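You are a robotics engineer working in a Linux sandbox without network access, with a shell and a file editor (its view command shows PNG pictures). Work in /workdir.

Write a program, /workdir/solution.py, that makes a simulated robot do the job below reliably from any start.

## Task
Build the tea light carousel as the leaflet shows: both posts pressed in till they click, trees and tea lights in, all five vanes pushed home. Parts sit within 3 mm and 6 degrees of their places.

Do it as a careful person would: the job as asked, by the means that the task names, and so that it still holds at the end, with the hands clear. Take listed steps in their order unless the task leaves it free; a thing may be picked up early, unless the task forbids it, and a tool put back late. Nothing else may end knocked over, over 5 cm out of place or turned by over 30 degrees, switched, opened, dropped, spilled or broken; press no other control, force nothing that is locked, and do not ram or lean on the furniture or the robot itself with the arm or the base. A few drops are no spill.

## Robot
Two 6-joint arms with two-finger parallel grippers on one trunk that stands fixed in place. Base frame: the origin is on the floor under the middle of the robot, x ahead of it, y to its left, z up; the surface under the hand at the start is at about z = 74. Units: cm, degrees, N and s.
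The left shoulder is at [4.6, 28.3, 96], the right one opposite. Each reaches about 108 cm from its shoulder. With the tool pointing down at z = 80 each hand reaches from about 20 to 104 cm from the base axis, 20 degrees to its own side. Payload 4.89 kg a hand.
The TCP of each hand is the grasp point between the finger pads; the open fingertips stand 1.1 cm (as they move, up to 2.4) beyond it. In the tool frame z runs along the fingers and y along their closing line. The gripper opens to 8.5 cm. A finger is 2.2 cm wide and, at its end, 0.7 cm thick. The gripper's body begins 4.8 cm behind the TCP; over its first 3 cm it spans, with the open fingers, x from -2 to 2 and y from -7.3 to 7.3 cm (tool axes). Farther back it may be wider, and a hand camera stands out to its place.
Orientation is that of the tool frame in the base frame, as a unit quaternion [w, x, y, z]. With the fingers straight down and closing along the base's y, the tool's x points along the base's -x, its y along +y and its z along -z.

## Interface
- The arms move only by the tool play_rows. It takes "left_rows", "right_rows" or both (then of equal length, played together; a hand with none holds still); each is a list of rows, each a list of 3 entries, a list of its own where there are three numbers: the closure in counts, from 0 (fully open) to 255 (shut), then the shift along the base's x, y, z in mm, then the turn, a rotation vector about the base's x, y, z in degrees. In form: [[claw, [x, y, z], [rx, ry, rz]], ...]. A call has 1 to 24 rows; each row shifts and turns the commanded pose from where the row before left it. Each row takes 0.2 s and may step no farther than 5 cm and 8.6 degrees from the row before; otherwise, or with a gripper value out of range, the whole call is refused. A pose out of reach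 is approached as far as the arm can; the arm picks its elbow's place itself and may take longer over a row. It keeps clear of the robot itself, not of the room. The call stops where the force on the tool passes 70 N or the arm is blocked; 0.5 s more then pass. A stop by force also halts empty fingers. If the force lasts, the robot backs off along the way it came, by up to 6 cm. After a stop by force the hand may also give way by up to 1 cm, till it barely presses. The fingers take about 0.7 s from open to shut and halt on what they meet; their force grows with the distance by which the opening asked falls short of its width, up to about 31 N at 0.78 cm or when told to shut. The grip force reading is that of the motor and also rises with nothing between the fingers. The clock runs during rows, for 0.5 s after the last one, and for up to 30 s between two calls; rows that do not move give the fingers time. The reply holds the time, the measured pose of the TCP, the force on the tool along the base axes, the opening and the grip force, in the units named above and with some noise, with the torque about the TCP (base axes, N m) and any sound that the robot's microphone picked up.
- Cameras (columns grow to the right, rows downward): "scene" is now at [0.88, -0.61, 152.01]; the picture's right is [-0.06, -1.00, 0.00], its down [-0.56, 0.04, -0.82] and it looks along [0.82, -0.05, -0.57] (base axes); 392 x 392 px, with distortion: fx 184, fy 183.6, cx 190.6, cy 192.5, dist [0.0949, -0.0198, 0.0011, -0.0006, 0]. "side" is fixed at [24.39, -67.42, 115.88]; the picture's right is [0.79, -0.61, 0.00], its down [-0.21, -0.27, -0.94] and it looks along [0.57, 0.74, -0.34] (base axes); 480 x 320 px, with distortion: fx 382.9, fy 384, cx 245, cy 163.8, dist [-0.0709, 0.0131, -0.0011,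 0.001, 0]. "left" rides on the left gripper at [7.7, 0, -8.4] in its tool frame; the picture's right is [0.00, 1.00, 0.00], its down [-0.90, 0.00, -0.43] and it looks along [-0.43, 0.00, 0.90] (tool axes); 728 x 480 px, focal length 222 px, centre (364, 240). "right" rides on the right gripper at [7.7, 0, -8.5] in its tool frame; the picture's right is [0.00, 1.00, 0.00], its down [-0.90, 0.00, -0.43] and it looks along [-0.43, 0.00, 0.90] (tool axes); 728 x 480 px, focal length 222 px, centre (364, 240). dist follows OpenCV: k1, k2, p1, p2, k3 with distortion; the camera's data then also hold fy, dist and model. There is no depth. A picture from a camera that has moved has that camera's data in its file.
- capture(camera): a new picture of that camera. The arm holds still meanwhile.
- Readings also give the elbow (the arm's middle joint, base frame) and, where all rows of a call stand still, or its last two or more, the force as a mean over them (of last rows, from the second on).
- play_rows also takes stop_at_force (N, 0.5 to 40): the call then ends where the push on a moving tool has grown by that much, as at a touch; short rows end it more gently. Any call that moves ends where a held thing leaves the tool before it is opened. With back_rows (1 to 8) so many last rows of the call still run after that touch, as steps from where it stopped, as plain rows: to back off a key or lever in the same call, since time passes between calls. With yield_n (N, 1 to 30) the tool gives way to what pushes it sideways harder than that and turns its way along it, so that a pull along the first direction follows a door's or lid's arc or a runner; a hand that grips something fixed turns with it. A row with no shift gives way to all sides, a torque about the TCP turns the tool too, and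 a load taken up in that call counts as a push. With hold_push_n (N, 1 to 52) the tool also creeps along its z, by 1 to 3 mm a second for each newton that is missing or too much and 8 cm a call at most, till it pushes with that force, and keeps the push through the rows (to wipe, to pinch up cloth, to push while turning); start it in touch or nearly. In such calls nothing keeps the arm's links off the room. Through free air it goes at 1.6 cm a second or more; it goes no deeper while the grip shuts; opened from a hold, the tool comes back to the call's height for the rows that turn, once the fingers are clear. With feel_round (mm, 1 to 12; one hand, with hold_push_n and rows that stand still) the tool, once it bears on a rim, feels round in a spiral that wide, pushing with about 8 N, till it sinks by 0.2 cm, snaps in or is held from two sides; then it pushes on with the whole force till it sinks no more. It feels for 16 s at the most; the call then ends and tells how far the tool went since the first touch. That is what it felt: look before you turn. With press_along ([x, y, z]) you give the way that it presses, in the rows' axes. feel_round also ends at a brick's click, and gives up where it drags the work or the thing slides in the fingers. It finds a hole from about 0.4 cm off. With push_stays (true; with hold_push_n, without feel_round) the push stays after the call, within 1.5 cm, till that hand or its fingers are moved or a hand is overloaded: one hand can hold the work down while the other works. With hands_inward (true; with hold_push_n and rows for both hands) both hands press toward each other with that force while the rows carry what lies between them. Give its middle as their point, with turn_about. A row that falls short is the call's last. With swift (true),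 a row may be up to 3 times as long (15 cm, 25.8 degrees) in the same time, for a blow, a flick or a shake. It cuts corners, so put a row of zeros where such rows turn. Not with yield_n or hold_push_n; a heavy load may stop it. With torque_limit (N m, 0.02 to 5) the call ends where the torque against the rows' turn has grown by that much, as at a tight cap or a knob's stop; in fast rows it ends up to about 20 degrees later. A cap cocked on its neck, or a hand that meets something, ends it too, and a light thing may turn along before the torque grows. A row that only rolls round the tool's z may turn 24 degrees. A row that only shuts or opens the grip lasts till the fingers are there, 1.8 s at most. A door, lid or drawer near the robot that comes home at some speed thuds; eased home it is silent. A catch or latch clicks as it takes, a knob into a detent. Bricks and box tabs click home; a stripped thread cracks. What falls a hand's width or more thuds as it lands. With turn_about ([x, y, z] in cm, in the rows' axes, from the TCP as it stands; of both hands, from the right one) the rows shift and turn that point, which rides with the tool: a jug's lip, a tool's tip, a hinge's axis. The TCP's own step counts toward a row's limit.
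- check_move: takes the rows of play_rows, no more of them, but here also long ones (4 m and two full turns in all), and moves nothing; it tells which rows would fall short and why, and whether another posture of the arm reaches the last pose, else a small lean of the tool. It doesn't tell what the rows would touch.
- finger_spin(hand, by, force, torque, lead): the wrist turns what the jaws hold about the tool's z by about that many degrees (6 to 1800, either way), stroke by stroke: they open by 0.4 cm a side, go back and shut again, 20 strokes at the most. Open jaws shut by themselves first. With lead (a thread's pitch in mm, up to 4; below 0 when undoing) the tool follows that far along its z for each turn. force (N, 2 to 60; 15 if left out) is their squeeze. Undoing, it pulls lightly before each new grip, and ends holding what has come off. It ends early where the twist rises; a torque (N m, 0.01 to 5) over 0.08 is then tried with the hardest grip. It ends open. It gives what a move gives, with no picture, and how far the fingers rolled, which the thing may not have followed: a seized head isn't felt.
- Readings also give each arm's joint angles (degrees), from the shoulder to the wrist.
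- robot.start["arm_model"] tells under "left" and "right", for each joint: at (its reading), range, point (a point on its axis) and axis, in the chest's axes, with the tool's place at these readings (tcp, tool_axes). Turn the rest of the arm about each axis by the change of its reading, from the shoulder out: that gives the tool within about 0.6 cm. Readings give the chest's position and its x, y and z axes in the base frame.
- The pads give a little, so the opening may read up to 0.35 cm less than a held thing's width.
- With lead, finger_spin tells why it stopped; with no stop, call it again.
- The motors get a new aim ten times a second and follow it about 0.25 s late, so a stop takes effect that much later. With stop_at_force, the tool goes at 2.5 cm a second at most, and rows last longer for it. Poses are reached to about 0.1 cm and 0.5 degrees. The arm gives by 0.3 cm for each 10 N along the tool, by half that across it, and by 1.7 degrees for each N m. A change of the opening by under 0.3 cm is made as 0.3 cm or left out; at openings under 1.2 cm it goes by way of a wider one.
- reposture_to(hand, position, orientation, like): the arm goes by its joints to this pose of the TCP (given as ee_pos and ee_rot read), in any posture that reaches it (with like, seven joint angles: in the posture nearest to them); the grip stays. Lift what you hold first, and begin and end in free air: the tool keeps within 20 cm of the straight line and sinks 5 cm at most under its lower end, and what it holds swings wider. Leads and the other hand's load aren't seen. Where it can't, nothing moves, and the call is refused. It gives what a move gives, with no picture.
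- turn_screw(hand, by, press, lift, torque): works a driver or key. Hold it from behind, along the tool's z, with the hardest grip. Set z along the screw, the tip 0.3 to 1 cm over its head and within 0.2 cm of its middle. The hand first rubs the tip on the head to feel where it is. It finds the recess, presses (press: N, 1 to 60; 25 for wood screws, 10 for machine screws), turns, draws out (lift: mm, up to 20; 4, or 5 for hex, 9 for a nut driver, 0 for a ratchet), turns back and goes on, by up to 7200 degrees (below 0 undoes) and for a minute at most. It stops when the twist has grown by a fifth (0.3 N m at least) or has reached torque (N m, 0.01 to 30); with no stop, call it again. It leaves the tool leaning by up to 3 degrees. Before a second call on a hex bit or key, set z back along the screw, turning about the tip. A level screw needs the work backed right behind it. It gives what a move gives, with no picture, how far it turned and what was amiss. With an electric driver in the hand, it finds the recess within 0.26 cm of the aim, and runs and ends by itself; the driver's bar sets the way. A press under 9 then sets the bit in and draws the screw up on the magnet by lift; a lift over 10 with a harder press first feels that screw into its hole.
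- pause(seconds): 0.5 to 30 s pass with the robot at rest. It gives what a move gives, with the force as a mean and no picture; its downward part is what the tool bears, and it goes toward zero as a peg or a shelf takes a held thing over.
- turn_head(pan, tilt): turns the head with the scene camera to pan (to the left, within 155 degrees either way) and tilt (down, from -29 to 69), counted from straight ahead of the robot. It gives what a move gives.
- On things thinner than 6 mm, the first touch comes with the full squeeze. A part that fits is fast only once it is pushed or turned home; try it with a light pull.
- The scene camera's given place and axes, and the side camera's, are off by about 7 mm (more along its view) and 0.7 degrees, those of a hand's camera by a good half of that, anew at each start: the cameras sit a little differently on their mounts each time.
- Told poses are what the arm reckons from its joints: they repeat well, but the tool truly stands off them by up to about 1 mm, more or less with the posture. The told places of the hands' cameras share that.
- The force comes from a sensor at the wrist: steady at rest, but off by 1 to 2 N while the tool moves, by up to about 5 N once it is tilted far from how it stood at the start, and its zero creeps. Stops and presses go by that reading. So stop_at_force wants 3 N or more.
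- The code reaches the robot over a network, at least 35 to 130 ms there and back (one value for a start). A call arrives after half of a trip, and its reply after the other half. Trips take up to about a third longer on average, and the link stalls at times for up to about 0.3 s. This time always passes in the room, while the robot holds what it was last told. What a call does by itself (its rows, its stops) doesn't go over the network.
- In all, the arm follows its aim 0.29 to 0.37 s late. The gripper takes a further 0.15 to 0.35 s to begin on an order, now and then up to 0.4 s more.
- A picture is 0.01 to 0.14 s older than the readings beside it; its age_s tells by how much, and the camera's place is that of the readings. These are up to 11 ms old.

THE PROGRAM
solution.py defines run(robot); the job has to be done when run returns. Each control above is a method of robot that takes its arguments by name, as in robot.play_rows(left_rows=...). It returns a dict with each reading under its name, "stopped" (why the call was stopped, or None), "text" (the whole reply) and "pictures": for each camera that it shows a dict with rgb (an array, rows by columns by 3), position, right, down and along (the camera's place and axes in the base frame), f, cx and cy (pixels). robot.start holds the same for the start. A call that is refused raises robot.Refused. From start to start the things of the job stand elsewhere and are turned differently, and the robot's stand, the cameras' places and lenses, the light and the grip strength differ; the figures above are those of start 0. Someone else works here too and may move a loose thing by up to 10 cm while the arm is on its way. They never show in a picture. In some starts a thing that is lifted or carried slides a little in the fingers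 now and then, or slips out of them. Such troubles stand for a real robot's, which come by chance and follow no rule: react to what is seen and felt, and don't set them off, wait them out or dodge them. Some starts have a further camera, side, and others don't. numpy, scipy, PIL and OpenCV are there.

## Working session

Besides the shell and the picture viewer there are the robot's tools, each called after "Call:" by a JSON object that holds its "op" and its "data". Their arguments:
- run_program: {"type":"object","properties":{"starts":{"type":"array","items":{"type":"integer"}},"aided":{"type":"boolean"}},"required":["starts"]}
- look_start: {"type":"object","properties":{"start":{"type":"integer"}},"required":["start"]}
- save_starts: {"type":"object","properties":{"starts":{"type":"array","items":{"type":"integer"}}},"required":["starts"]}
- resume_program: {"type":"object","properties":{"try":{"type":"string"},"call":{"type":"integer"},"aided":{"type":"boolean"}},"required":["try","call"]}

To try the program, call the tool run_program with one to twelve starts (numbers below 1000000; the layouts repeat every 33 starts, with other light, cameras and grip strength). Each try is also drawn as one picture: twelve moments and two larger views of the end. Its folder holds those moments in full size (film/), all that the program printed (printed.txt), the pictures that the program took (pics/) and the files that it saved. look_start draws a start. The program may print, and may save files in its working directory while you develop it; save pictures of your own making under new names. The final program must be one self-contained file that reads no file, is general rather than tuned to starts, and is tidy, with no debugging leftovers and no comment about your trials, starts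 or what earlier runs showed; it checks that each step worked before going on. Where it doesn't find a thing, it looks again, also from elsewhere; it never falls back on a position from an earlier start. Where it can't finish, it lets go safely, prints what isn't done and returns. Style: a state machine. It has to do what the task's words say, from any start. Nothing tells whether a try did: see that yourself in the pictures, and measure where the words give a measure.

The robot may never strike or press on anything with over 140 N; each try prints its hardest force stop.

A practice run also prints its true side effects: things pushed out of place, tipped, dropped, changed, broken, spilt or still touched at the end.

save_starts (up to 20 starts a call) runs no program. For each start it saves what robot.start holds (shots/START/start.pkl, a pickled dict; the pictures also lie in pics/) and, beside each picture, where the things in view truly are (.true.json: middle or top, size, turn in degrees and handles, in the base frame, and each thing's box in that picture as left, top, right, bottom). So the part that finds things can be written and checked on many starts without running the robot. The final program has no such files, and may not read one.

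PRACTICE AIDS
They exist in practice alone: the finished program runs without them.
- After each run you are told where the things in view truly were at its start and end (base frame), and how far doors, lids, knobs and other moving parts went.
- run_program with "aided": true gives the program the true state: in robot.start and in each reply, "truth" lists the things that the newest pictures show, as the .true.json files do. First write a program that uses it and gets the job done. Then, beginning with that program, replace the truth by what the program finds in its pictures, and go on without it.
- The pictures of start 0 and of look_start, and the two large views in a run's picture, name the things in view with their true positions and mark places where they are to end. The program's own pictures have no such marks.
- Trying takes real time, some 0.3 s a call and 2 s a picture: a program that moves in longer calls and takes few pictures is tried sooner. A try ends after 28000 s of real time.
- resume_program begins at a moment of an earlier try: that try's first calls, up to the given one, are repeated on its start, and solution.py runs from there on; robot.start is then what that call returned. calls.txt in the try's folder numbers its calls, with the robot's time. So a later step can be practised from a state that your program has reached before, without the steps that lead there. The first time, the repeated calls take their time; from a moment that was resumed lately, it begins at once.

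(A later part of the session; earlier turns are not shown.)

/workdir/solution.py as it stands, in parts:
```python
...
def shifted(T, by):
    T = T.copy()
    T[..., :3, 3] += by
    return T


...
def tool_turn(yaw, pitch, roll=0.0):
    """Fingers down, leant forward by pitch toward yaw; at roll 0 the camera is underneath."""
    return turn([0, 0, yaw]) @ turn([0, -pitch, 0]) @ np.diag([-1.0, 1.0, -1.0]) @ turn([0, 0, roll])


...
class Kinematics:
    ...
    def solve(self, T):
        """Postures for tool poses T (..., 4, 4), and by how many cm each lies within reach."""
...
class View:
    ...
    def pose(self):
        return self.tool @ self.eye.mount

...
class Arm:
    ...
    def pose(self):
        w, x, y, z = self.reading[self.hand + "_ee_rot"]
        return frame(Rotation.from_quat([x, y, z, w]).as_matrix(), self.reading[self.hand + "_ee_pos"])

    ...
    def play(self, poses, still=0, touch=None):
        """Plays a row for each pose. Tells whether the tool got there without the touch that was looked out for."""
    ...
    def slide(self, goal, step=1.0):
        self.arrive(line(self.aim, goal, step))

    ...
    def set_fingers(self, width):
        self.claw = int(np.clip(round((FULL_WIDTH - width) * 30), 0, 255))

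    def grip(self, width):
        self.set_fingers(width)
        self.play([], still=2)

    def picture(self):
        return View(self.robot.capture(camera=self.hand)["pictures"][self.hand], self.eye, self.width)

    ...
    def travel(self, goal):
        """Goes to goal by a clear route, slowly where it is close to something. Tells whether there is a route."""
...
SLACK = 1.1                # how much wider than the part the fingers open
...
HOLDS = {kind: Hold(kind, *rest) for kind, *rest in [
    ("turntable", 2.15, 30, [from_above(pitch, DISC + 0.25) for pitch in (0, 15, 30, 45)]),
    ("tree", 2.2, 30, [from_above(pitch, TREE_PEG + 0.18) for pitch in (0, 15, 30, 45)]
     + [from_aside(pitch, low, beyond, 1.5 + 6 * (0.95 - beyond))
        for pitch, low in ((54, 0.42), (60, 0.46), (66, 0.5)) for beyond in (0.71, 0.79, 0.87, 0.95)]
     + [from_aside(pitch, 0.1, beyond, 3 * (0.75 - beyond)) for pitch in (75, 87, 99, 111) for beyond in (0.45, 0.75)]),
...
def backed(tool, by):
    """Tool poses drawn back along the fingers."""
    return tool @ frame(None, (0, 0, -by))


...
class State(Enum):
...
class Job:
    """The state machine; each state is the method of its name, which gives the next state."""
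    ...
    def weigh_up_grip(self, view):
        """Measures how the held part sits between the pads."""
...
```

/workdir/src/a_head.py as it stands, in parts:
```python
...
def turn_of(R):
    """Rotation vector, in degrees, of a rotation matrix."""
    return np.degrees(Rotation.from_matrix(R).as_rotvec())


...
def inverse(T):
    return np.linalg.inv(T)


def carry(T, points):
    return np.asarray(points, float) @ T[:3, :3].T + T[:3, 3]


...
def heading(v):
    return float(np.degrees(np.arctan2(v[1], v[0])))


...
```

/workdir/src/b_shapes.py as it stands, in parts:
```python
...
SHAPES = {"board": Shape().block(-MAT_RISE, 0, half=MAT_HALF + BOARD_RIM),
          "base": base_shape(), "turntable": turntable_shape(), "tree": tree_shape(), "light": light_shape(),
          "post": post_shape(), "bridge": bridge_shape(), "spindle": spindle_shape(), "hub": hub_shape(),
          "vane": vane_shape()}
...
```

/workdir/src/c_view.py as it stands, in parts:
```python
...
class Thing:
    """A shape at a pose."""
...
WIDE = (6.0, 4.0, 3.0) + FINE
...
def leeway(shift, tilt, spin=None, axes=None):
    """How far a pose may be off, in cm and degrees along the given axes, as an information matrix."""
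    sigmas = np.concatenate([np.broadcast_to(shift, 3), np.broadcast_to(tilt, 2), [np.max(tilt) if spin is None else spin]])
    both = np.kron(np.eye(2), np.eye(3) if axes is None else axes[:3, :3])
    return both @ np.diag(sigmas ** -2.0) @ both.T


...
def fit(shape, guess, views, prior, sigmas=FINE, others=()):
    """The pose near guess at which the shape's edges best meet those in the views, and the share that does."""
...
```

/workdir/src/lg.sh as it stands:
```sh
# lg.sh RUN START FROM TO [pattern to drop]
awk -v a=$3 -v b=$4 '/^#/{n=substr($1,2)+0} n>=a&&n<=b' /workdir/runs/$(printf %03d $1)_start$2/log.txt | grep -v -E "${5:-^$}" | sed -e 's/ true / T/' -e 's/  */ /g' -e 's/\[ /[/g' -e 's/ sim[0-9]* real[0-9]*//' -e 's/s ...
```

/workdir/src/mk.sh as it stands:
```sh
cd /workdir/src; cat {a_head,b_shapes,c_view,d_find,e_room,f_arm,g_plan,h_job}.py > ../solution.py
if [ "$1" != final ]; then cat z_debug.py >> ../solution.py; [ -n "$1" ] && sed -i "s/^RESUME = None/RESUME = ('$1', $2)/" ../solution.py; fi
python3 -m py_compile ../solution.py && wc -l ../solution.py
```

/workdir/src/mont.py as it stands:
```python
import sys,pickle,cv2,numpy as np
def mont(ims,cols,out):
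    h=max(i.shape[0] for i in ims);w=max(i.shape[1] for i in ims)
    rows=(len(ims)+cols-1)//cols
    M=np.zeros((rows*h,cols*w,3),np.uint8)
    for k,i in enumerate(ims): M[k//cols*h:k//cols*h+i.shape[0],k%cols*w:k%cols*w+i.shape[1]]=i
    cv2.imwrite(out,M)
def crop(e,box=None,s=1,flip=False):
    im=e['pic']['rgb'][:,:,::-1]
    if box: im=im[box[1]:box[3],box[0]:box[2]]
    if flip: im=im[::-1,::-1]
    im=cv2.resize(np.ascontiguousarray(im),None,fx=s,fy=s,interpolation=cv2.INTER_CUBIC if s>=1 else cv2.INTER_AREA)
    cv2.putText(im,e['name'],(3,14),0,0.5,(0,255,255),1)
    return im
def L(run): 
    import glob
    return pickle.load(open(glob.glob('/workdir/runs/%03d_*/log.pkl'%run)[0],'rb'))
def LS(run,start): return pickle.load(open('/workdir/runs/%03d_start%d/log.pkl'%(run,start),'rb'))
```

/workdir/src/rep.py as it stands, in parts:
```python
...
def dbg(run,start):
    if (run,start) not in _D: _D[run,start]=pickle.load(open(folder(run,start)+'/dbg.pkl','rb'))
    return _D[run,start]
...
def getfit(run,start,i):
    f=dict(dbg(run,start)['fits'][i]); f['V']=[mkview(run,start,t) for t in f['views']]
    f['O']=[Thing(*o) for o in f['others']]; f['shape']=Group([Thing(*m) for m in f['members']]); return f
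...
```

```bash
cd /workdir/src; bash lg.sh 33 33 0 9999 '^    #' 150 | grep -n -E '!!!|plan' | cut -c1-110 | head -50
```

```text
1:#434 CHOOSE  plan right vane [78.68 -24.5 75.78] -> [83.81 -1.12 93.35] cost 1.0 pitch 6
15:#479 CHOOSE  plan right vane [78.75 -31.51 75.75] -> [84.43 -1.02 93.31] cost 1.0 pitch 6
26:#496 INSERT  !!! MISS vane
30:#506 INSERT  !!! MISS vane
34:#516 INSERT  !!! MISS vane
38:#526 INSERT  !!! MISS vane
42:#536 INSERT  !!! MISS vane
46:#546 INSERT  !!! MISS vane
50:#557 INSERT  !!! MISS vane
54:#567 INSERT  !!! MISS vane
58:#577 INSERT  !!! SETBACK in INSERT 1
61:#588 INSERT #592 RELEASE  !!! SETBACK in RELEASE 2
62:#595 CHOOSE  plan right vane [67.41 -9.58 75.54] -> [84.49 -1.04 93.32] cost 1.0 pitch 6
73:#612 INSERT  !!! MISS vane
77:#622 INSERT  !!! MISS vane
81:#632 INSERT  !!! MISS vane
85:#642 INSERT  !!! MISS vane
89:#652 INSERT  !!! MISS vane
93:#662 INSERT  !!! MISS vane
97:#671 INSERT  !!! MISS vane
101:#680 INSERT  !!! MISS vane
105:#689 INSERT  !!! SETBACK in INSERT 3
108:#699 INSERT #706 RELEASE  !!! SETBACK in RELEASE 4
109:#709 CHOOSE  plan right vane [89.78 -31.41 75.75] -> [84.19 -0.97 93.34] cost 1.0 pitch 6
124:#753 CHOOSE  plan right vane [89.76 -24.44 75.79] -> [84.35 -0.93 93.37] cost 1.1 pitch 6
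139:#796 CHOOSE  plan right vane [89.78 -17.47 75.77] -> [84.36 -0.74 93.42] cost 1.1 pitch 6
154:#841 CHOOSE  plan right vane [67.34 -9.66 75.03] -> [84.63 -0.65 93.4 ] cost 3.4 pitch 0
165:#858 INSERT  !!! MISS vane
169:#867 INSERT  !!! MISS vane
173:#876 INSERT  !!! MISS vane
177:#885 INSERT  !!! MISS vane
181:#894 INSERT  !!! MISS vane
185:#903 INSERT  !!! MISS vane
189:#913 INSERT  !!! MISS vane
193:#927 INSERT  !!! MISS vane
197:#937 INSERT  !!! SETBACK in INSERT 1
200:#948 INSERT #954 RELEASE  !!! SETBACK in RELEASE 2
201:#957 CHOOSE  plan right vane [67.47 -9.57 75.17] -> [84.69 -0.7 93.4 ] cost 3.1 pitch 0
212:#974 INSERT  !!! MISS vane
216:#982 INSERT  !!! MISS vane
224:#1016 CHOOSE  plan right vane [88.51 -1.75 93.52] -> [84.68 -0.31 93.31] cost 3.1 pitch 0
256:#1066 CHOOSE  plan left vane [77.82 -1.37 92.71] -> [82.51 -0.16 93.06] cost 0.1 pitch 6
266:#1086 CHOOSE  plan left vane [79.23 -3.68 93. ] -> [82.83 -0.65 93.29] cost 0.2 pitch 6
276:#1106 CHOOSE  plan left vane [78.88 -1.4 93.33] -> [82.74 -0.04 93.3 ] cost 0.2 pitch 6
304:#1159 CHOOSE  plan right vane [89.23 -1.28 93.05] -> [85. -0.01 93.3 ] cost 0.8 pitch 6
314:#1178 CHOOSE  plan right vane [88.77 -1.76 93.34] -> [84.91 -0.35 93.27] cost 0.8 pitch 6
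```

```bash
cd /workdir/src; bash lg.sh 33 33 434 530 '^$' 170 | cut -c1-150 | grep -v -E 'AIM|FIND|PICK' | head -90
```

```text
#434 CHOOSE  plan right vane [78.68 -24.5 75.78] -> [83.81 -1.12 93.35] cost 1.0 pitch 6
 f1 best hub v[436, 438] s0.73 [83.95 -0. 93.36] t0.4 y-171 d[-0.01 -0.01 0.02] r0.4 T[84. 0. 93.4] t0 y-171.0
 f4 fit vane v[440, 442, 444] s0.88 [78.75 -24.52 75.72] t1.1 y1 d[0. 0.02 -0. ] r0.2 T[78.7 -24.5 75.7] t0 y0.0
 f5 fit vane v[448] s0.77 [78.72 -24.56 78.25] t1.0 y1 d[-0.04 -0.01 0.01] r0.3 T[78.7 -24.6 78.3] t1 y0.0
#448 TRANSPORT #449 ALIGN  f6 fit vane v[451] s0.75 [82.82 -7.62 93.28] t29.5 y-99 d[0. -0. -0.01] r0.1 T[82.8 -7.6 93.4] t28 y-99.0
 f7 best hub v[451] s0.55 [83.83 -0.09 93.35] t0.4 y-171 d[-0.12 -0.08 -0.01] r0.0 T[83.9 -0.1 93.4] t0 y-171.0
 target [81.7 -8.17 94.87] way [-0.15 -0.99 0. ]
#451 INSERT  #452 r 5 [81.71, -8.48, 94.89] [0.87, 0.77, -0.56] w 3.59 
 #453 r 3 [81.72, -8.3, 94.89] [0.77, 0.92, -0.62] w 3.59 
 #454 r 3 [81.73, -8.2, 94.89] [0.98, 1.16, -0.62] w 3.59 
 #455 r 3 [81.73, -8.04, 94.89] [0.96, 1.0, -0.86] w 3.59 
 #456 r 3 [81.72, -7.94, 94.9] [0.85, 1.05, -0.99] w 3.59 
 #457 r 3 [81.79, -7.76, 94.89] [0.89, 0.92, -1.09] w 3.59 
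 #458 r 3 [81.79, -7.67, 94.91] [0.78, 0.92, -0.84] w 3.59 
 #459 r 3 [81.81, -7.46, 94.91] [0.89, 0.79, -0.83] w 3.59 
 #460 r 3 [81.82, -7.35, 94.89] [1.16, 0.83, -0.79] w 3.59 
 #461 r 3 [81.93, -7.18, 94.9] [1.12, 1.01, -0.9] w 3.59 
 #462 r 3 [81.91, -7.1, 94.89] [1.09, 0.92, -0.79] w 3.59 
 #463 r 3 [81.95, -6.88, 94.86] [1.03, 0.8, -0.81] w 3.59 
 #464 r 3 [81.94, -6.79, 94.87] [0.92, 0.8, -0.65] w 3.59 
 #465 r 3 [81.92, -6.61, 94.9] [0.97, 0.76, -0.63] w 3.59 
 #466 r 3 [81.94, -6.5, 94.89] [1.08, 0.72, -0.57] w 3.59 
 #467 r 3 [81.98, -6.39, 94.92] [0.96, -1.22, -0.42] w 3.59 
#467 TURN_HUB  #468 r 15 [78.86, -4.77, 94.84] [1.24, 0.45, -0.97] w 3.59 
 #469 r 3 [78.94, -4.71, 94.84] [1.34, 0.37, -0.73] w 3.59 
 #470 r 3 [78.94, -4.61, 94.83] [1.14, 0.3, -0.68] w 3.59 
 #471 r 3 [79.05, -4.55, 94.87] [-0.31, -0.73, -0.45] w 3.59 
 #472 r 1 [79.05, -4.63, 94.87] [0.7, 0.4, -0.9] w 3.59 
#472 RELEASE #475 CHECK  f8 best base+3 v[477, 479] s0.71 [83.86 -0.02 76.34] t0.3 y1 d[-0. 0.04 0.02] r0.1 T[83.8 0. 76.4] t0 y-90.0
 f9 best hub+1 v[477, 479] s0.74 [83.75 -0.12 93.37] t6.7 y160 d[-0.18 -0.13 0.02] r7.2 T[83.8 -0.1 93.4] t4 y161.0
 f10 best hub v[477, 479] s0.70 [83.78 -0.07 93.36] t6.6 y161 d[0.03 0.05 -0.02] r0.2 T[83.8 -0.1 93.4] t4 y161.0
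 f11 settle vane v[477, 479] s0.82 [80.55 -4.31 92.77] t30.5 y-128 d[-0.06 -0.1 0.01] r1.3 T[80.5 -4.3 92.8] t31 y-128.0
#479 CHOOSE  plan right vane [78.75 -31.51 75.75] -> [84.43 -1.02 93.31] cost 1.0 pitch 6
 f13 best hub+1 v[481, 483] s0.70 [83.8 -0.15 93.35] t6.6 y161 d[0. -0.05 0.02] r0.6 T[83.8 -0.1 93.4] t4 y161.0
 f14 best hub v[481, 483] s0.68 [83.83 -0.1 93.35] t6.1 y161 d[0.02 0.05 -0. ] r0.6 T[83.8 -0.1 93.4] t4 y161.0
 f17 fit vane v[485, 487, 489] s0.87 [78.74 -31.5 75.74] t0.6 y1 d[0. -0. -0.] r0.2 T[78.7 -31.5 75.7] t0 y0.0
 f18 fit vane v[493] s0.74 [78.71 -31.47 78.24] t0.7 y1 d[-0.07 -0.03 -0.02] r0.6 T[78.7 -31.4 78.3] t0 y1.0
#493 TRANSPORT #494 ALIGN  f19 fit vane v[496] s0.78 [88.33 -6.4 93.17] t36.2 y-55 d[-0. 0. 0.] r0.4 T[88.3 -6.3 93.2] t37 y-56.0
 f20 best hub+1 v[496] s0.59 [83.76 -0.17 93.34] t6.3 y161 d[-0.07 -0.08 -0.01] r0.4 T[83.8 -0.1 93.4] t5 y161.0
 target [87.65 -7.64 94.6 ] way [0.57 -0.82 -0.03]
#496 INSERT  #497 r 5 [87.8, -7.84, 94.6] [0.65, 1.12, -0.35] w 3.59 
 #498 r 3 [87.69, -7.67, 94.58] [0.7, 1.08, -0.27] w 3.59 
 #499 r 3 [87.68, -7.6, 94.58] [0.69, 1.1, -0.36] w 3.59 
 #500 r 3 [87.62, -7.47, 94.56] [0.71, 1.33, -0.48] w 3.59 
 #501 r 3 [87.49, -7.37, 94.58] [0.75, 1.32, -0.3] w 3.59 
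 #502 r 3 [87.42, -7.21, 94.57] [1.02, 0.48, -0.44] w 3.59 
 #503 r 3 [87.35, -7.15, 94.59] [1.68, -0.97, -0.13] w 3.59 
 #504 r 6 [88.19, -8.4, 94.55] [0.49, 1.55, -0.42] w 3.59 
 !!! MISS vane
#504 ALIGN  f21 fit vane v[506] s0.78 [88.14 -6.42 93.14] t36.3 y-55 d[-0. 0. 0.01] r0.2 T[88.1 -6.4 93.2] t37 y-56.0
 f22 best hub+1 v[506] s0.67 [83.62 -0.18 93.34] t6.4 y160 d[-0.2 -0.08 -0.01] r0.7 T[83.6 0. 93.4] t4 y161.0
 target [87.47 -7.67 94.58] way [0.57 -0.82 -0.03]
#506 INSERT  #507 r 5 [87.65, -7.84, 94.46] [0.73, 1.25, -0.48] w 3.59 
 #508 r 3 [87.54, -7.73, 94.49] [0.88, 1.29, -0.48] w 3.59 
 #509 r 3 [87.47, -7.57, 94.46] [0.9, 1.06, -0.34] w 3.59 
 #510 r 3 [87.49, -7.49, 94.47] [0.93, 0.97, -0.3] w 3.59 
 #511 r 3 [87.34, -7.36, 94.48] [0.75, 1.09, -0.4] w 3.59 
 #512 r 3 [87.24, -7.27, 94.45] [1.08, 0.21, -0.31] w 3.59 
 #513 r 3 [87.19, -7.16, 94.49] [1.74, -1.26, -0.24] w 3.59 
 #514 r 6 [88.06, -8.39, 94.45] [0.42, 1.7, -0.46] w 3.59 
 !!! MISS vane
#514 ALIGN  f23 fit vane v[516] s0.78 [88.01 -6.54 93.12] t36.2 y-56 d[0. 0. 0.] r0.1 T[88. -6.5 93.1] t36 y-57.0
 f24 best hub+1 v[516] s0.61 [83.55 -0.16 93.35] t6.2 y160 d[-0.28 -0.06 -0.01] r1.0 T[83.6 0. 93.4] t4 y161.0
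 target [87.35 -7.67 94.6 ] way [0.56 -0.83 -0.03]
#516 INSERT  #517 r 5 [87.5, -8.02, 94.68] [0.46, 1.6, -0.32] w 3.59 
 #518 r 3 [87.37, -7.8, 94.64] [0.86, 1.59, -0.65] w 3.59 
 #519 r 3 [87.27, -7.7, 94.67] [0.83, 1.44, -0.52] w 3.59 
 #520 r 3 [87.29, -7.57, 94.63] [0.8, 1.37, -0.55] w 3.59 
 #521 r 3 [87.17, -7.47, 94.64] [0.84, 1.33, -0.43] w 3.59 
 #522 r 3 [87.07, -7.37, 94.64] [1.02, 0.92, -0.5] w 3.59 
 #523 r 3 [87.02, -7.28, 94.65] [1.93, -1.12, -0.29] w 3.59 
 #524 r 6 [87.82, -8.48, 94.6] [0.46, 1.83, -0.6] w 3.59 
 !!! MISS vane
#524 ALIGN  f25 fit vane v[526] s0.77 [87.86 -6.5 93.09] t36.3 y-56 d[0. 0. 0.] r0.1 T[87.9 -6.5 93.1] t36 y-57.0
 f26 best hub+1 v[526] s0.21 [83.56 -0.07 93.35] t6.0 y162 d[-0.26 0.03 -0. ] r0.7 T[83.6 0. 93.4] t4 y160.0
 target [87.76 -7.54 94.6 ] way [0.57 -0.82 -0.03]
#526 INSERT  #527 r 6 [87.99, -7.66, 94.59] [0.72, 1.11, -0.44] w 3.59 
 #528 r 3 [87.89, -7.54, 94.58] [0.85, 1.29, -0.47] w 3.59 
 #529 r 3 [87.78, -7.45, 94.59] [0.84, 1.17, -0.56] w 3.59 
 #530 r 3 [87.69, -7.35, 94.6] [0.76, 1.42, -0.7] w 3.59 
 #531 r 3 [87.58, -7.17, 94.61] [0.66, 1.25, -0.66] w 3.59 
 #532 r 3 [87.48, -7.08, 94.6] [1.0, 0.84, -0.66] w 3.59 
 #533 r 3 [87.43, -7.0, 94.63] [1.89, -0.52, -0.67] w 3.59 
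 #534 r 7 [88.37, -8.28, 94.64] [0.27, 1.68, -0.79] w 3.59 
 !!! MISS vane
```

```bash
cd /workdir/src; grep -n "def overlay" -A22 dev.py; python3 rep.py 33 33 20 22 24 14 7
```

```text
8:def overlay(view,items,scale=4,size=None,centre=None,name=''):
9-    """items: (shape,pose)"""
10-    P=[];K=[];W=[]
11-    for sh,T in items:
12-        p,_,_,k=sh.seen_from(carry(inverse(T),view.pose[:3,3])); P.append(view.project(carry(T,p)));K.append(k);W.append(carry(T,p))
13-    P=np.vstack(P);K=np.hstack(K)
14-    ok=(P[:,0]>0)&(P[:,0]<728)&(P[:,1]>0)&(P[:,1]<480)
15-    if not ok.any(): ok[:]=True
16-    lo,hi=P[ok].min(0)-10,P[ok].max(0)+10
17-    c=(lo+hi)/2 if centre is None else np.array(centre)
18-    if size is None: size=(int((hi-lo)[0]*scale),int((hi-lo)[1]*scale))
19-    elif scale is None: scale=min(size[0]/(hi-lo)[0],size[1]/(hi-lo)[1])
20-    M=np.array([[scale,0,size[0]/2-scale*c[0]],[0,scale,size[1]/2-scale*c[1]]])
21-    im=cv2.warpAffine(np.ascontiguousarray(view.rgb[:,:,::-1].astype(np.uint8)),M,size,flags=cv2.INTER_CUBIC)
22-    vis=view.shows(np.vstack(W))
23-    for p,k,o in zip(P@M[:,:2].T+M[:,2],K,vis):
24-        if np.abs(p).max()<1e4: cv2.circle(im,(int(p[0]*16),int(p[1]*16)),14,[(255,0,255),(0,255,0),(0,255,255),(255,255,0)][k] if o else (128,128,128),-1,cv2.LINE_AA,4)
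25-    cv2.putText(im,name,(3,14),0,0.5,(0,255,255),1)
26-    return im
27-def nudge(T,x): return frame(turn(x[3:6])@T[:3,:3],T[:3,3]+x[:3])
28-def shapefit(make,x0,views,sigmas=(4,3,2,1.5,1,0.7,0.7),prior=None,setup=None,verbose=True):
29-    """make(x)->list of (shape,pose); generic numeric fit by closest-edge distance"""
30-    x=np.array(x0,float); prior=np.ones(len(x)) if prior is None else np.array(prior,float)
```

View /workdir/v/o.png

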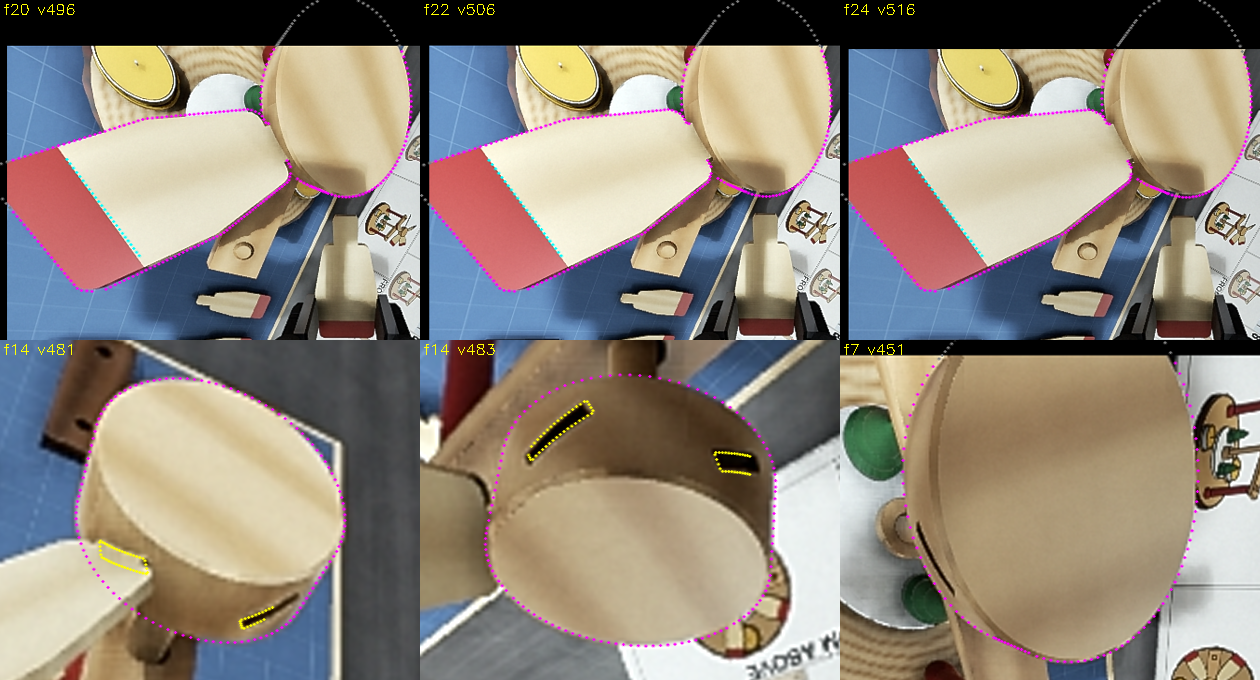

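```bash
cd /workdir/src; cat dev.py | head -8; cat > t_tilt.py <<'E'
exec(open('/workdir/src/rep.py').read())
np.set_printoptions(suppress=True,precision=2,linewidth=200)
for run in (32,33):
    D=dbg(run,33)
    for i,f0 in enumerate(D['fits']):
        if f0['state']!='AIM' or f0['members'][0][0]!='hub' or (len(f0['members'])==1 and i>3): continue
        f=getfit(run,33,i); T=[t for t in f['truth'] if 'hub' in t['name']][0]
        vanes=[Thing('vane',f['pose']@m[1]) for m in f['members'][1:]]
        p,s=fit(SHAPES['hub'],f['pose'],f['V'],leeway(0.3,5.0),WIDE[2:],f['O']+vanes)
        out='r%d f%d n%d true t%s | group t%.1f dir%.0f | alone t%.1f dir%.0f s%.2f z%.2f |'%(run,i,len(vanes),T['tilt'],Thing('hub',f['pose']).tilt,heading(f['pose'][:3,2]),Thing('hub',p).tilt,heading(p[:3,2]),s,p[2,3])
        for v,m in zip(vanes,f['members'][1:]):
            q,s=fit(SHAPES['vane'],v.pose,f['V'],leeway(0.3,5.0),WIDE[2:],f['O']+[Thing('hub',p)]+[w for w in vanes if w is not v])
            rel=inverse(p@m[1])@q
            if s>0.6: out+=' [%s %s]'%(carry(rel,(4.1,0,0))-[4.1,0,0],turn_of(rel[:3,:3]).round(1))
        print(out)
E
python3 t_tilt.py
```

```text
import sys,pickle,glob,time,os
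from scipy.optimize import least_squares
sys.path.insert(0,'/workdir/src')
from mont import L,mont
def build(*names):
    return ''.join(open('/workdir/src/%s.py'%n).read() for n in names)
exec(build(*[n for n in ('a_head','b_shapes','c_view','d_find','e_room','f_arm','g_plan','h_job') if os.path.exists('/workdir/src/%s.py'%n)]))
def overlay(view,items,scale=4,size=None,centre=None,name=''):
r32 f1 n0 true t0 | group t0.2 dir119 | alone t0.3 dir121 s0.74 z92.35 |
r32 f13 n1 true t4 | group t6.2 dir-128 | alone t3.8 dir-124 s0.69 z92.36 | [[ 0.13 -0.18 -0.14] [ 0.3  2.4 -3.1]]
r32 f26 n2 true t5 | group t7.5 dir-160 | alone t5.0 dir-157 s0.71 z92.34 | [[ 0.18 -0.16 -0.13] [-0.4  2.3 -3.2]] [[ 0.11 -0.14 -0.1 ] [-0.1  1.6 -2.6]]
r32 f39 n3 true t5 | group t7.2 dir147 | alone t5.2 dir141 s0.62 z92.38 | [[ 0.18 -0.2  -0.17] [-0.3  2.2 -3.3]] [[ 0.15 -0.16 -0.15] [-0.6  2.3 -2.7]] [[ 0.13 -0.12 -0.11] [ 0.2  2.  -2. ]]
r32 f52 n4 true t3 | group t3.7 dir126 | alone t2.5 dir102 s0.58 z92.35 | [[ 0.29 -0.14 -0.13] [ 0.1  2.1 -3. ]] [[ 0.16 -0.19 -0.14] [-0.4  1.9 -3.2]] [[ 0.12 -0.18 -0.16] [-0.8  2.5 -2.8]] [[ 0.13 -0.16 -0.12] [ 0.3  2.3 -2.6]]
r33 f1 n0 true t0 | group t0.4 dir17 | alone t0.5 dir16 s0.73 z92.36 |
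r33 f13 n1 true t4 | group t6.6 dir-130 | alone t4.5 dir-126 s0.70 z92.37 | [[ 0.13 -0.19 -0.1 ] [ 0.3  1.9 -3.3]]
r33 f39 n1 true t4 | group t6.8 dir-141 | alone t3.6 dir-153 s0.72 z92.36 | [[ 0.11 -0.17 -0.17] [ 0.2  2.9 -3.2]]
r33 f65 n1 true t4 | group t6.9 dir-144 | alone t3.8 dir-156 s0.72 z92.37 | [[ 0.12 -0.21 -0.15] [-0.   2.5 -3.3]]
r33 f78 n2 true t5 | group t7.3 dir-167 | alone t4.8 dir-154 s0.68 z92.37 | [[ 0.13 -0.18 -0.17] [-0.8  2.6 -2.9]] [[ 0.11 -0.06 -0.13] [ 0.6  2.2 -0.4]]
r33 f91 n3 true t4 | group t6.1 dir152 | alone t4.0 dir145 s0.61 z92.35 | [[ 0.15 -0.19 -0.15] [-0.3  2.  -3.1]] [[ 0.2  -0.17 -0.15] [-0.7  2.6 -2.8]] [[ 0.13 -0.15 -0.11] [ 0.2  2.  -2.5]]
r33 f104 n4 true t3 | group t5.1 dir103 | alone t3.3 dir85 s0.60 z92.33 | [[ 0.24 -0.13 -0.21] [-0.1  3.3 -3. ]] [[ 0.22 -0.2  -0.24] [-0.4  3.2 -3.4]] [[ 0.14 -0.16 -0.22] [-0.8  3.4 -2.5]] [[ 0.13 -0.04 -0.12] [ 0.3  2.  -0.3]]
r33 f130 n4 true t6 | group t8.0 dir120 | alone t5.7 dir120 s0.61 z92.37 | [[ 0.14 -0.13 -0.06] [-0.4  2.3 -2.4]] [[ 0.34 -0.2  -0.17] [-0.6  2.7 -3.6]] [[ 0.26 -0.22 -0.21] [-0.2  2.9 -3.6]]
r33 f178 n5 true t1 | group t1.6 dir-161 | alone t1.0 dir180 s0.50 z92.33 | [[ 0.01 -0.04 -0.13] [ 0.3  0.6 -0.2]] [[-0.03 -0.18 -0.28] [ 1.   1.4 -0.8]] [[ 0.15 -0.07 -0.14] [ 0.2  3.2 -1.8]]
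r33 f187 n5 true t0 | group t1.5 dir141 | alone t0.6 dir-46 s0.53 z92.34 | [[ 0.02  0.8  -0.74] [-1.7  8.4  7.5]] [[ 0.09  0.78 -0.81] [-0.4  9.2  7.2]] [[-0.06  0.88 -0.7 ] [0.3 6.4 8.4]]
r33 f223 n5 true t1 | group t1.0 dir139 | alone t2.4 dir101 s0.55 z92.38 | [[ 0.25  0.46 -0.41] [1.7 5.6 2.5]] [[ 0.21  0.36 -0.35] [-0.8  4.2  3.9]] [[ 0.03  0.42 -0.46] [-2.4  5.3  3.7]] [[ 0.07  0.35 -0.6 ] [-1.4  7.4  2.3]]
```

```bash
cd /workdir/src; cat > x5.py <<'E'

def _exp(self):
    arm, seat, hub = self.arm, self.seat, self.seat.bearer
    left = self.arms[0]; hold = HOLDS['hub']
    def measure(tag):
        v = arm.picture(); self.weigh_up_grip(v)
        p, s = fit(SHAPES['hub'], hub.part.pose, [v], leeway((0.3, 0.3, 0.01), 0.3, 0.1), WIDE[2:], [self.part])
        print(tag, 'in slot frame', carry(inverse(p @ seat.place), (arm.pose @ arm.in_hand)[:3, 3]), 's%.2f' % s, p[:3, 3], [(t['name'][-4:], t['centre']) for t in DBG['truth'] if 'hub' in t['name'] or ('vane' in t['name'] and t['centre'][2] > 85)])
    measure('light stop')
    arm.play([shifted(arm.pose, 0.35 * seat.way_out)], still=2)
    measure('backed')
    P = hub.part.pose @ hold.poses.reshape(-1, 4, 4)
    want = tool_turn(-70, 45, 0)
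    g = min(P, key=lambda T: np.linalg.norm(turn_of(T[:3, :3] @ want.T)))
    print('reach', left.kinematics.solve(g)[1], g[:3, 3])
    left.set_fingers(hold.width + SLACK)
    left.travel(backed(g, 10)); left.slide(backed(g, 3))
    v = left.picture(); p, s = fit(SHAPES['hub'], hub.part.pose, [v], leeway((0.3, 0.3, 0.01), 0.3, 0.1), WIDE[2:], [self.part])
    g = shifted(g, (p - hub.part.pose)[:3, 3])
    left.slide(g, 0.4); left.grip(0); print('left width', left.width)
    f0 = arm.force; p0 = arm.pose[:3, 3]; l0 = left.pose[:3, 3]; arm.clicked = False
    for k in range(22):
        arm.play([shifted(arm.aim, -0.12 * seat.way_out)], still=2)
        F = (arm.force - f0) @ seat.way_out
        r = arm.reading
        print('(%.2f %.2f %.1fN%s)' % ((p0 - arm.pose[:3, 3]) @ seat.way_out, (l0 - np.array(r['left_ee_pos'])) @ seat.way_out, F, ' CLICK' * arm.clicked), end=' ')
        if F > 32: break
    print(); measure('firm')
    arm.play([shifted(arm.pose, 0.9 * seat.way_out)], still=2); print('pull', (arm.force - f0) @ seat.way_out); measure('pulled')
    left.picture()
    return State.DONE
Job.turn_hub = _exp
E
bash mk.sh 031_start33 433; cat x5.py >> ../solution.py
```

```text
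2096 ../solution.py
```

Call:
{"op": "resume_program", "data": {"try": "031_start33", "call": 433, "aided": true}}

```text
start 33: the program ran to its end; ended at 997 s after 68 calls; force stops 0; side effects: carousel hub is still touched; carousel vane is still touched; picture: runs/034_start33/film.png
truly, at the start (base frame, cm): carousel turntable middle [73.7, 25.9, 76.5], turned 100.0 degrees; wooden tree middle [78.0, 34.0, 77.5], turned 178.0 degrees; beeswax tea light middle [68.4, -19.0, 75.7], turned -90.0 degrees; wooden tree middle [82.0, 16.9, 77.5], turned 5.0 degrees; beeswax tea light middle [75.2, -38.1, 75.4], turned 61.0 degrees; carousel bridge middle [64.9, -6.7, 75.4], turned -107.0 degrees; carousel spindle middle [90.4, 26.0, 82.4], turned -90.0 degrees; carousel hub middle [79.6, -14.5, 75.9], turned -176.0 degrees; carousel vane middle [89.7, -17.5, 75.7], turned 0.0 degrees; carousel vane middle [89.7, -24.5, 75.7], turned 0.0 degrees; carousel vane middle [89.7, -31.5, 75.7], turned 0.0 degrees; carousel vane middle [78.7, -24.5, 75.7], turned 0.0 degrees; carousel vane middle [78.7, -31.5, 75.7], turned 0.0 degrees; carousel post middle [90.4, 33.0, 81.7], turned -90.0 degrees; carousel post middle [90.4, 19.0, 81.7], turned -90.0 degrees; carousel project board middle [80.4, 0.0, 75.1], turned -90.0 degrees
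truly, at the end (base frame, cm): carousel turntable middle [83.9, 0.8, 78.6], turned 93.0 degrees; wooden tree middle [84.0, -2.1, 80.5], turned 140.0 degrees; beeswax tea light middle [90.8, 1.0, 77.7], turned -77.0 degrees; wooden tree middle [83.8, 3.7, 80.5], turned -6.0 degrees; beeswax tea light middle [77.0, 0.8, 77.7], turned 111.0 degrees; carousel bridge middle [83.9, 0.8, 88.4], turned -89.0 degrees; carousel spindle middle [83.8, 0.8, 86.2], turned -104.0 degrees; carousel hub middle [83.8, 0.7, 93.6], turned -170.0 degrees; carousel vane middle [89.7, -17.5, 75.7], turned 0.0 degrees; carousel vane middle [89.7, -24.5, 75.7], turned 0.0 degrees; carousel vane middle [89.7, -31.5, 75.7], turned 0.0 degrees; carousel vane middle [83.0, -4.8, 93.6], turned -98.0 degrees; carousel vane middle [78.7, -31.5, 75.7], turned 0.0 degrees; carousel post middle [84.0, -6.4, 82.4], turned -115.0 degrees; carousel post middle [83.8, 8.0, 82.4], turned -105.0 degrees; carousel base middle [83.9, 0.8, 76.4], turned -89.0 degrees
light stop in slot frame [-0.08  0.06  0.04] s0.27 [83.9   0.22 92.35] [(' hub', [84.1, 0.5, 93.4]), ('vane', [83.1, -4.8, 93.5])]
backed in slot frame [ 0.11 -0.05  0.06] s0.59 [83.9   0.09 92.35] [(' hub', [83.9, 0.2, 93.4]), ('vane', [83.0, -5.1, 93.5])]
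reach 7.8506278313601445 [83.62  0.88 94.88]
left width 5.21
(0.08 0.07 1.9N) (0.17 0.15 4.2N) (0.20 0.18 5.6N) (0.28 0.22 8.0N) (0.31 0.26 10.1N) (0.34 0.31 11.0N) (0.40 0.36 13.0N) (0.49 0.45 15.0N) (0.54 0.49 16.1N) (0.64 0.56 17.5N) (0.70 0.56 18.1N) (0.82 0.63 19.6N) (0.89 0.67 20.7N) (0.96 0.69 21.2N) (1.08 0.71 21.8N) (1.15 0.72 21.9N) (1.23 0.72 22.0N) (1.56 0.64 20.6N) (1.73 0.59 17.6N) (1.86 0.59 17.1N) (1.97 0.56 17.4N) (2.12 0.61 18.6N) 
firm in slot frame [-2.72 -0.02  0.18] s0.16 [83.99 -0.42 92.35] [(' hub', [84.0, 1.3, 93.6]), ('vane', [83.2, -4.0, 93.6])]
pull -0.547895027076879
pulled in slot frame [-1.57 -0.18  0.2 ] s0.17 [84.04 -0.03 92.35] [(' hub', [83.8, 0.7, 93.6]), ('vane', [83.0, -4.8, 93.6])]
calls 501 sim 996 real 255
```

```bash
cd /workdir/src; bash lg.sh 33 33 1016 1200 '^    #' 170 | grep -v -E 'base\+3' | sed -e 's/ v\[[0-9, ]*\]//' | cut -c1-135 | head -75
```

```text
#1016 CHOOSE  plan right vane [88.51 -1.75 93.52] -> [84.68 -0.31 93.31] cost 3.1 pitch 0
 f147 best turntable+2 s0.81 [84. 0.08 78.5 ] t0.3 y90 d[0.06 -0.08 0.02] r2.6 T[83.8 0.1 78.6] t0 y90.0
 f148 settle tree s0.86 [84. -2.79 80.5 ] t0.6 y87 d[-0.01 0.02 0. ] r3.8 T[83.8 -2.8 80.5] t0 y137.0
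 f149 settle tree s0.86 [83.97 2.98 80.47] t0.7 y87 d[-0.01 -0.01 0.01] r3.1 T[83.8 3. 80.5] t0 y-8.0
 f150 settle light s0.74 [76.98 0.14 77.9 ] t2.4 y-20 d[0.04 0.04 -0.13] r5.2 T[76.9 0.2 77.7] t0 y110.0
 f151 settle light s0.84 [91.04 0. 77.87] t4.4 y12 d[0.24 -0.22 -0.05] r4.5 T[90.7 0.1 77.7] t0 y-77.0
 f153 best hub+5 s0.58 [83.64 0.22 93.08] t3.0 y-21 d[0.03 0.11 -0.23] r0.4 T[83.5 0.1 93.4] t1 y-20.0
 f154 best hub s0.48 [83.6 0.18 93.31] t3.1 y-21 d[-0.04 -0.04 0.22] r0.1 T[83.5 0.1 93.4] t1 y-20.0
 f155 settle vane s0.78 [88.73 -1.62 93.32] t30.1 y-18 d[0.23 0.08 -0.27] r5.6 T[88.6 -1.7 93.4] t30 y-19.0
 f156 settle vane s0.82 [87.01 4.43 93.17] t28.2 y51 d[0.11 0.17 -0.23] r3.4 T[87. 4.4 93.3] t29 y51.0
 f157 settle vane s0.82 [80.46 5.07 92.87] t28.4 y121 d[-0.28 0.49 -0.21] r5.2 T[80.4 5.1 92.9] t29 y121.0
 f159 best hub+5 s0.46 [83.63 0.11 93.17] t0.6 y-20 d[-0.04 -0.02 -0.12] r3.4 T[83.5 0.1 93.4] t1 y-20.0
 f160 best hub s0.40 [83.68 0.13 93.31] t0.6 y-20 d[0.05 0.02 0.14] r0.1 T[83.5 0.1 93.4] t1 y-20.0
 f161 settle vane s0.82 [80.48 5.05 92.87] t28.9 y122 d[-0.22 0.58 -0.35] r7.8 T[80.4 5.1 92.9] t29 y121.0
 f163 best hub+5 s0.53 [83.73 0.18 93.21] t2.2 y-21 d[0.11 0.04 0.02] r2.4 T[83.5 0.1 93.4] t1 y-20.0
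 f164 best hub s0.45 [83.64 0.15 93.27] t2.2 y-21 d[-0.1 -0.03 0.06] r0.0 T[83.5 0.1 93.4] t1 y-20.0
 f165 settle vane s0.85 [80.51 5.09 92.84] t28.4 y121 d[-0.24 0.56 -0.3 ] r6.4 T[80.4 5.1 92.9] t29 y121.0
 f166 settle vane s0.81 [77.89 -1.41 92.72] t30.8 y-166 d[-0.69 -0.17 -0.37] r6.7 T[77.8 -1.4 92.8] t31 y-167.0
 f168 best hub+5 s0.52 [83.63 0.14 93.11] t1.5 y-20 d[0.05 -0.02 -0.18] r1.6 T[83.5 0.1 93.4] t1 y-20.0
 f169 best hub s0.45 [83.6 0.18 93.33] t1.5 y-20 d[-0.02 0.04 0.22] r0.1 T[83.5 0.1 93.4] t1 y-20.0
 f170 settle vane s0.80 [77.87 -1.4 92.77] t30.7 y-166 d[-0.71 -0.12 -0.2 ] r7.2 T[77.8 -1.4 92.8] t31 y-167.0
 f172 best hub+5 s0.55 [83.65 0.17 93.14] t2.9 y-21 d[0.04 0.02 0.04] r1.7 T[83.5 0.1 93.4] t1 y-20.0
 f173 best hub s0.42 [83.59 0.2 93.28] t2.8 y-21 d[-0.05 0.03 0.14] r0.0 T[83.5 0.1 93.4] t1 y-20.0
 f174 settle vane s0.84 [77.85 -1.38 92.73] t30.8 y-166 d[-0.74 -0.14 -0.15] r5.7 T[77.8 -1.4 92.8] t31 y-167.0
 f175 settle vane s0.78 [83.36 -5.3 93.23] t34.5 y-92 d[-0.06 -0.22 0.13] r5.2 T[83.3 -5.3 93.2] t31 y-93.0
#1066 CHOOSE  plan left vane [77.82 -1.37 92.71] -> [82.51 -0.16 93.06] cost 0.1 pitch 6
 f178 best hub+5 s0.52 [83.51 0.18 93.15] t1.6 y-21 d[-0.07 0.08 0. ] r1.4 T[83.5 0.1 93.4] t1 y-20.0
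 f179 best hub s0.50 [83.53 0.18 93.33] t1.6 y-21 d[0.02 0.01 0.18] r0.1 T[83.5 0.1 93.4] t1 y-20.0
#1070 PICK  f180 fit vane s0.88 [77.78 -1.3 92.85] t30.7 y-166 d[0.05 0.06 -0.21] r1.5 T[77.8 -1.4 92.8] t31 y-167.0
 f181 fit vane s0.88 [77.78 -1.3 92.85] t30.7 y-166 d[0.05 0.06 -0.21] r1.5 T[77.8 -1.4 92.8] t31 y-167.0
 f183 best hub+5 s0.61 [83.68 0.1 93.21] t2.6 y77 d[-0.14 -0.06 -0.08] r2.8 T[83.8 0.1 93.4] t0 y78.0
 f184 best hub s0.57 [83.69 0.11 93.3 ] t2.5 y77 d[0.01 0. 0.09] r0.1 T[83.8 0.1 93.4] t0 y78.0
 f185 settle vane s0.83 [85.91 -4.76 93.26] t29.6 y-65 d[0.16 -0.04 -0.25] r5.3 T[86. -4.8 93.3] t30 y-65.0
#1086 CHOOSE  plan left vane [79.23 -3.68 93. ] -> [82.83 -0.65 93.29] cost 0.2 pitch 6
 f187 best hub+5 s0.47 [83.6 0.16 93.19] t1.5 y77 d[-0.1 0.09 -0.18] r1.1 T[83.8 0.1 93.4] t0 y78.0
 f188 best hub s0.46 [83.71 0.13 93.32] t1.4 y77 d[0.11 -0.03 0.12] r0.1 T[83.8 0.1 93.4] t0 y78.0
#1090 PICK  f189 fit vane s0.87 [79.18 -3.63 92.92] t31.2 y-141 d[-0.09 0.04 -0.08] r1.1 T[79.2 -3.7 92.9] t31 y-142.0
 f190 fit vane s0.87 [79.18 -3.63 92.92] t31.2 y-141 d[-0.09 0.04 -0.08] r1.1 T[79.2 -3.7 92.9] t31 y-142.0
 f192 best hub+5 s0.56 [83.81 0.27 93.08] t1.2 y55 d[0.03 0.09 -0.35] r1.5 T[83.9 0.2 93.4] t1 y57.0
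 f193 best hub s0.50 [83.83 0.34 93.29] t1.1 y55 d[0.02 0.06 0.21] r0.1 T[83.9 0.2 93.4] t1 y57.0
 f194 settle vane s0.84 [78.77 -1.49 93.2 ] t30.2 y-161 d[-0.11 -0.09 -0.13] r3.1 T[78.8 -1.5 93.3] t30 y-161.0
#1106 CHOOSE  plan left vane [78.88 -1.4 93.33] -> [82.74 -0.04 93.3 ] cost 0.2 pitch 6
 f196 best turntable+2 s0.80 [83.78 0.11 78.54] t0.6 y91 d[-0.1 0.01 -0.02] r0.6 T[83.8 0.1 78.6] t0 y91.0
 f197 settle tree s0.84 [83.79 -2.73 80.55] t0.8 y92 d[-0.01 0.04 -0. ] r0.9 T[83.8 -2.8 80.5] t0 y138.0
 f198 settle tree s0.83 [83.72 3.01 80.52] t1.0 y92 d[-0.01 -0.03 0.02] r1.3 T[83.8 3. 80.5] t0 y-8.0
 f199 settle light s0.72 [76.85 0.15 77.5 ] t15.5 y-14 d[0.02 0.01 -0.58] r14.3 T[76.9 0.2 77.7] t0 y110.0
 f201 settle light s0.77 [76.78 0.21 78.04] t0.8 y-16 d[-0.04 -0.03 0.02] r2.4 T[76.9 0.2 77.7] t0 y110.0
 f202 settle light s0.75 [90.34 0.26 77.75] t14.9 y13 d[-0.35 -0.03 -0.17] r14.4 T[90.7 0.1 77.7] t0 y-77.0
 f204 settle light s0.75 [90.79 0.33 77.74] t6.2 y9 d[0.06 0.02 -0.16] r6.5 T[90.7 0.1 77.7] t0 y-77.0
 f206 best hub+5 s0.63 [83.83 0.31 93.12] t1.0 y56 d[-0.01 -0.02 -0.11] r0.7 T[83.9 0.2 93.4] t1 y57.0
 f207 best hub s0.48 [83.82 0.27 93.31] t1.0 y56 d[-0. -0.04 0.19] r0.0 T[83.9 0.2 93.4] t1 y57.0
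 f208 settle vane s0.74 [86.91 4.81 93.04] t29.8 y55 d[0.12 0.21 -0.18] r4.2 T[87. 4.8 93.1] t30 y55.0
 f209 settle vane s0.83 [80.48 4.63 93.14] t31.1 y127 d[-0.14 0.2 -0.14] r3.6 T[80.6 4.6 93.2] t31 y127.0
 f210 settle vane s0.77 [78.77 -1.47 93.31] t31.1 y-160 d[-0.11 0.02 -0.07] r4.5 T[78.8 -1.5 93.3] t30 y-161.0
 f211 settle vane s0.83 [84.01 -5.12 93.23] t28.8 y-89 d[0.04 -0.14 -0.16] r4.0 T[84. -5.1 93.3] t30 y-89.0
 f212 settle vane s0.80 [89.15 -1.29 93.04] t28.9 y-17 d[0.29 -0.08 -0.24] r4.5 T[89.2 -1.3 93.1] t29 y-18.0
 f214 best hub+5 s0.63 [83.84 0.23 93.1 ] t0.8 y56 d[0. -0.03 -0.23] r0.2 T[83.9 0.2 93.4] t1 y57.0
 f215 best hub s0.63 [83.83 0.28 93.29] t0.8 y56 d[-0. 0.05 0.19] r0.1 T[83.9 0.2 93.4] t1 y57.0
 f216 settle vane s0.80 [89.16 -1.3 93.04] t29.2 y-17 d[0.3 -0.09 -0.23] r4.4 T[89.2 -1.3 93.1] t29 y-18.0
 f218 best hub+5 s0.65 [83.83 0.24 93.11] t0.8 y56 d[0.01 -0.02 -0.13] r0.4 T[83.9 0.2 93.4] t1 y57.0
 f219 best hub s0.64 [83.81 0.27 93.31] t0.8 y56 d[-0.01 0.03 0.2 ] r0.0 T[83.9 0.2 93.4] t1 y57.0
 f220 settle vane s0.86 [89.16 -1.29 93.06] t28.9 y-17 d[0.31 -0.07 -0.22] r4.3 T[89.2 -1.3 93.1] t29 y-18.0
#1159 CHOOSE  plan right vane [89.23 -1.28 93.05] -> [85. -0.01 93.3 ] cost 0.8 pitch 6
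 f223 best hub+5 s0.53 [83.87 0.2 93.19] t1.0 y56 d[-0.09 -0. -0.14] r1.4 T[83.9 0.2 93.4] t1 y57.0
 f224 best hub s0.55 [83.93 0.22 93.35] t0.8 y56 d[0.06 0.02 0.16] r0.3 T[83.9 0.2 93.4] t1 y57.0
#1163 PICK  f225 fit vane s0.75 [89.28 -1.37 93.09] t29.2 y-17 d[-0.01 -0.07 -0.1 ] r1.1 T[89.2 -1.3 93.1] t29 y-18.0
 f226 fit vane s0.75 [89.28 -1.37 93.09] t29.2 y-17 d[-0.01 -0.07 -0.1 ] r1.1 T[89.2 -1.3 93.1] t29 y-18.0
 f228 best hub+5 s0.62 [83.86 -0.02 93.07] t1.4 y52 d[-0.02 -0.23 -0.23] r2.4 T[83.8 0.1 93.4] t0 y53.0
 f229 best hub s0.51 [83.83 0.04 93.26] t1.4 y52 d[-0.02 0.06 0.18] r0.0 T[83.8 0.1 93.4] t0 y53.0
 f230 settle vane s0.81 [88.9 -1.81 93.19] t29.5 y-20 d[0.13 -0.05 -0.15] r4.7 T[88.8 -1.8 93.2] t30 y-21.0
#1178 CHOOSE  plan right vane [88.77 -1.76 93.34] -> [84.91 -0.35 93.27] cost 0.8 pitch 6
 f232 best turntable+2 s0.81 [83.98 0.08 78.52] t0.5 y90 d[0.09 -0.01 0.04] r0.5 T[83.8 0.1 78.6] t0 y91.0
 f233 settle tree s0.86 [83.98 -2.78 80.52] t0.4 y95 d[-0.01 0.02 -0. ] r4.2 T[83.8 3. 80.5] t0 y-8.0
 f234 settle tree s0.86 [83.94 2.97 80.49] t0.8 y87 d[-0.02 -0.03 0. ] r3.9 T[83.8 3. 80.5] t0 y-8.0
 f235 settle light s0.75 [76.98 0.17 77.94] t1.4 y-22 d[0.07 0.1 -0.12] r7.0 T[76.9 0.2 77.7] t0 y110.0
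```

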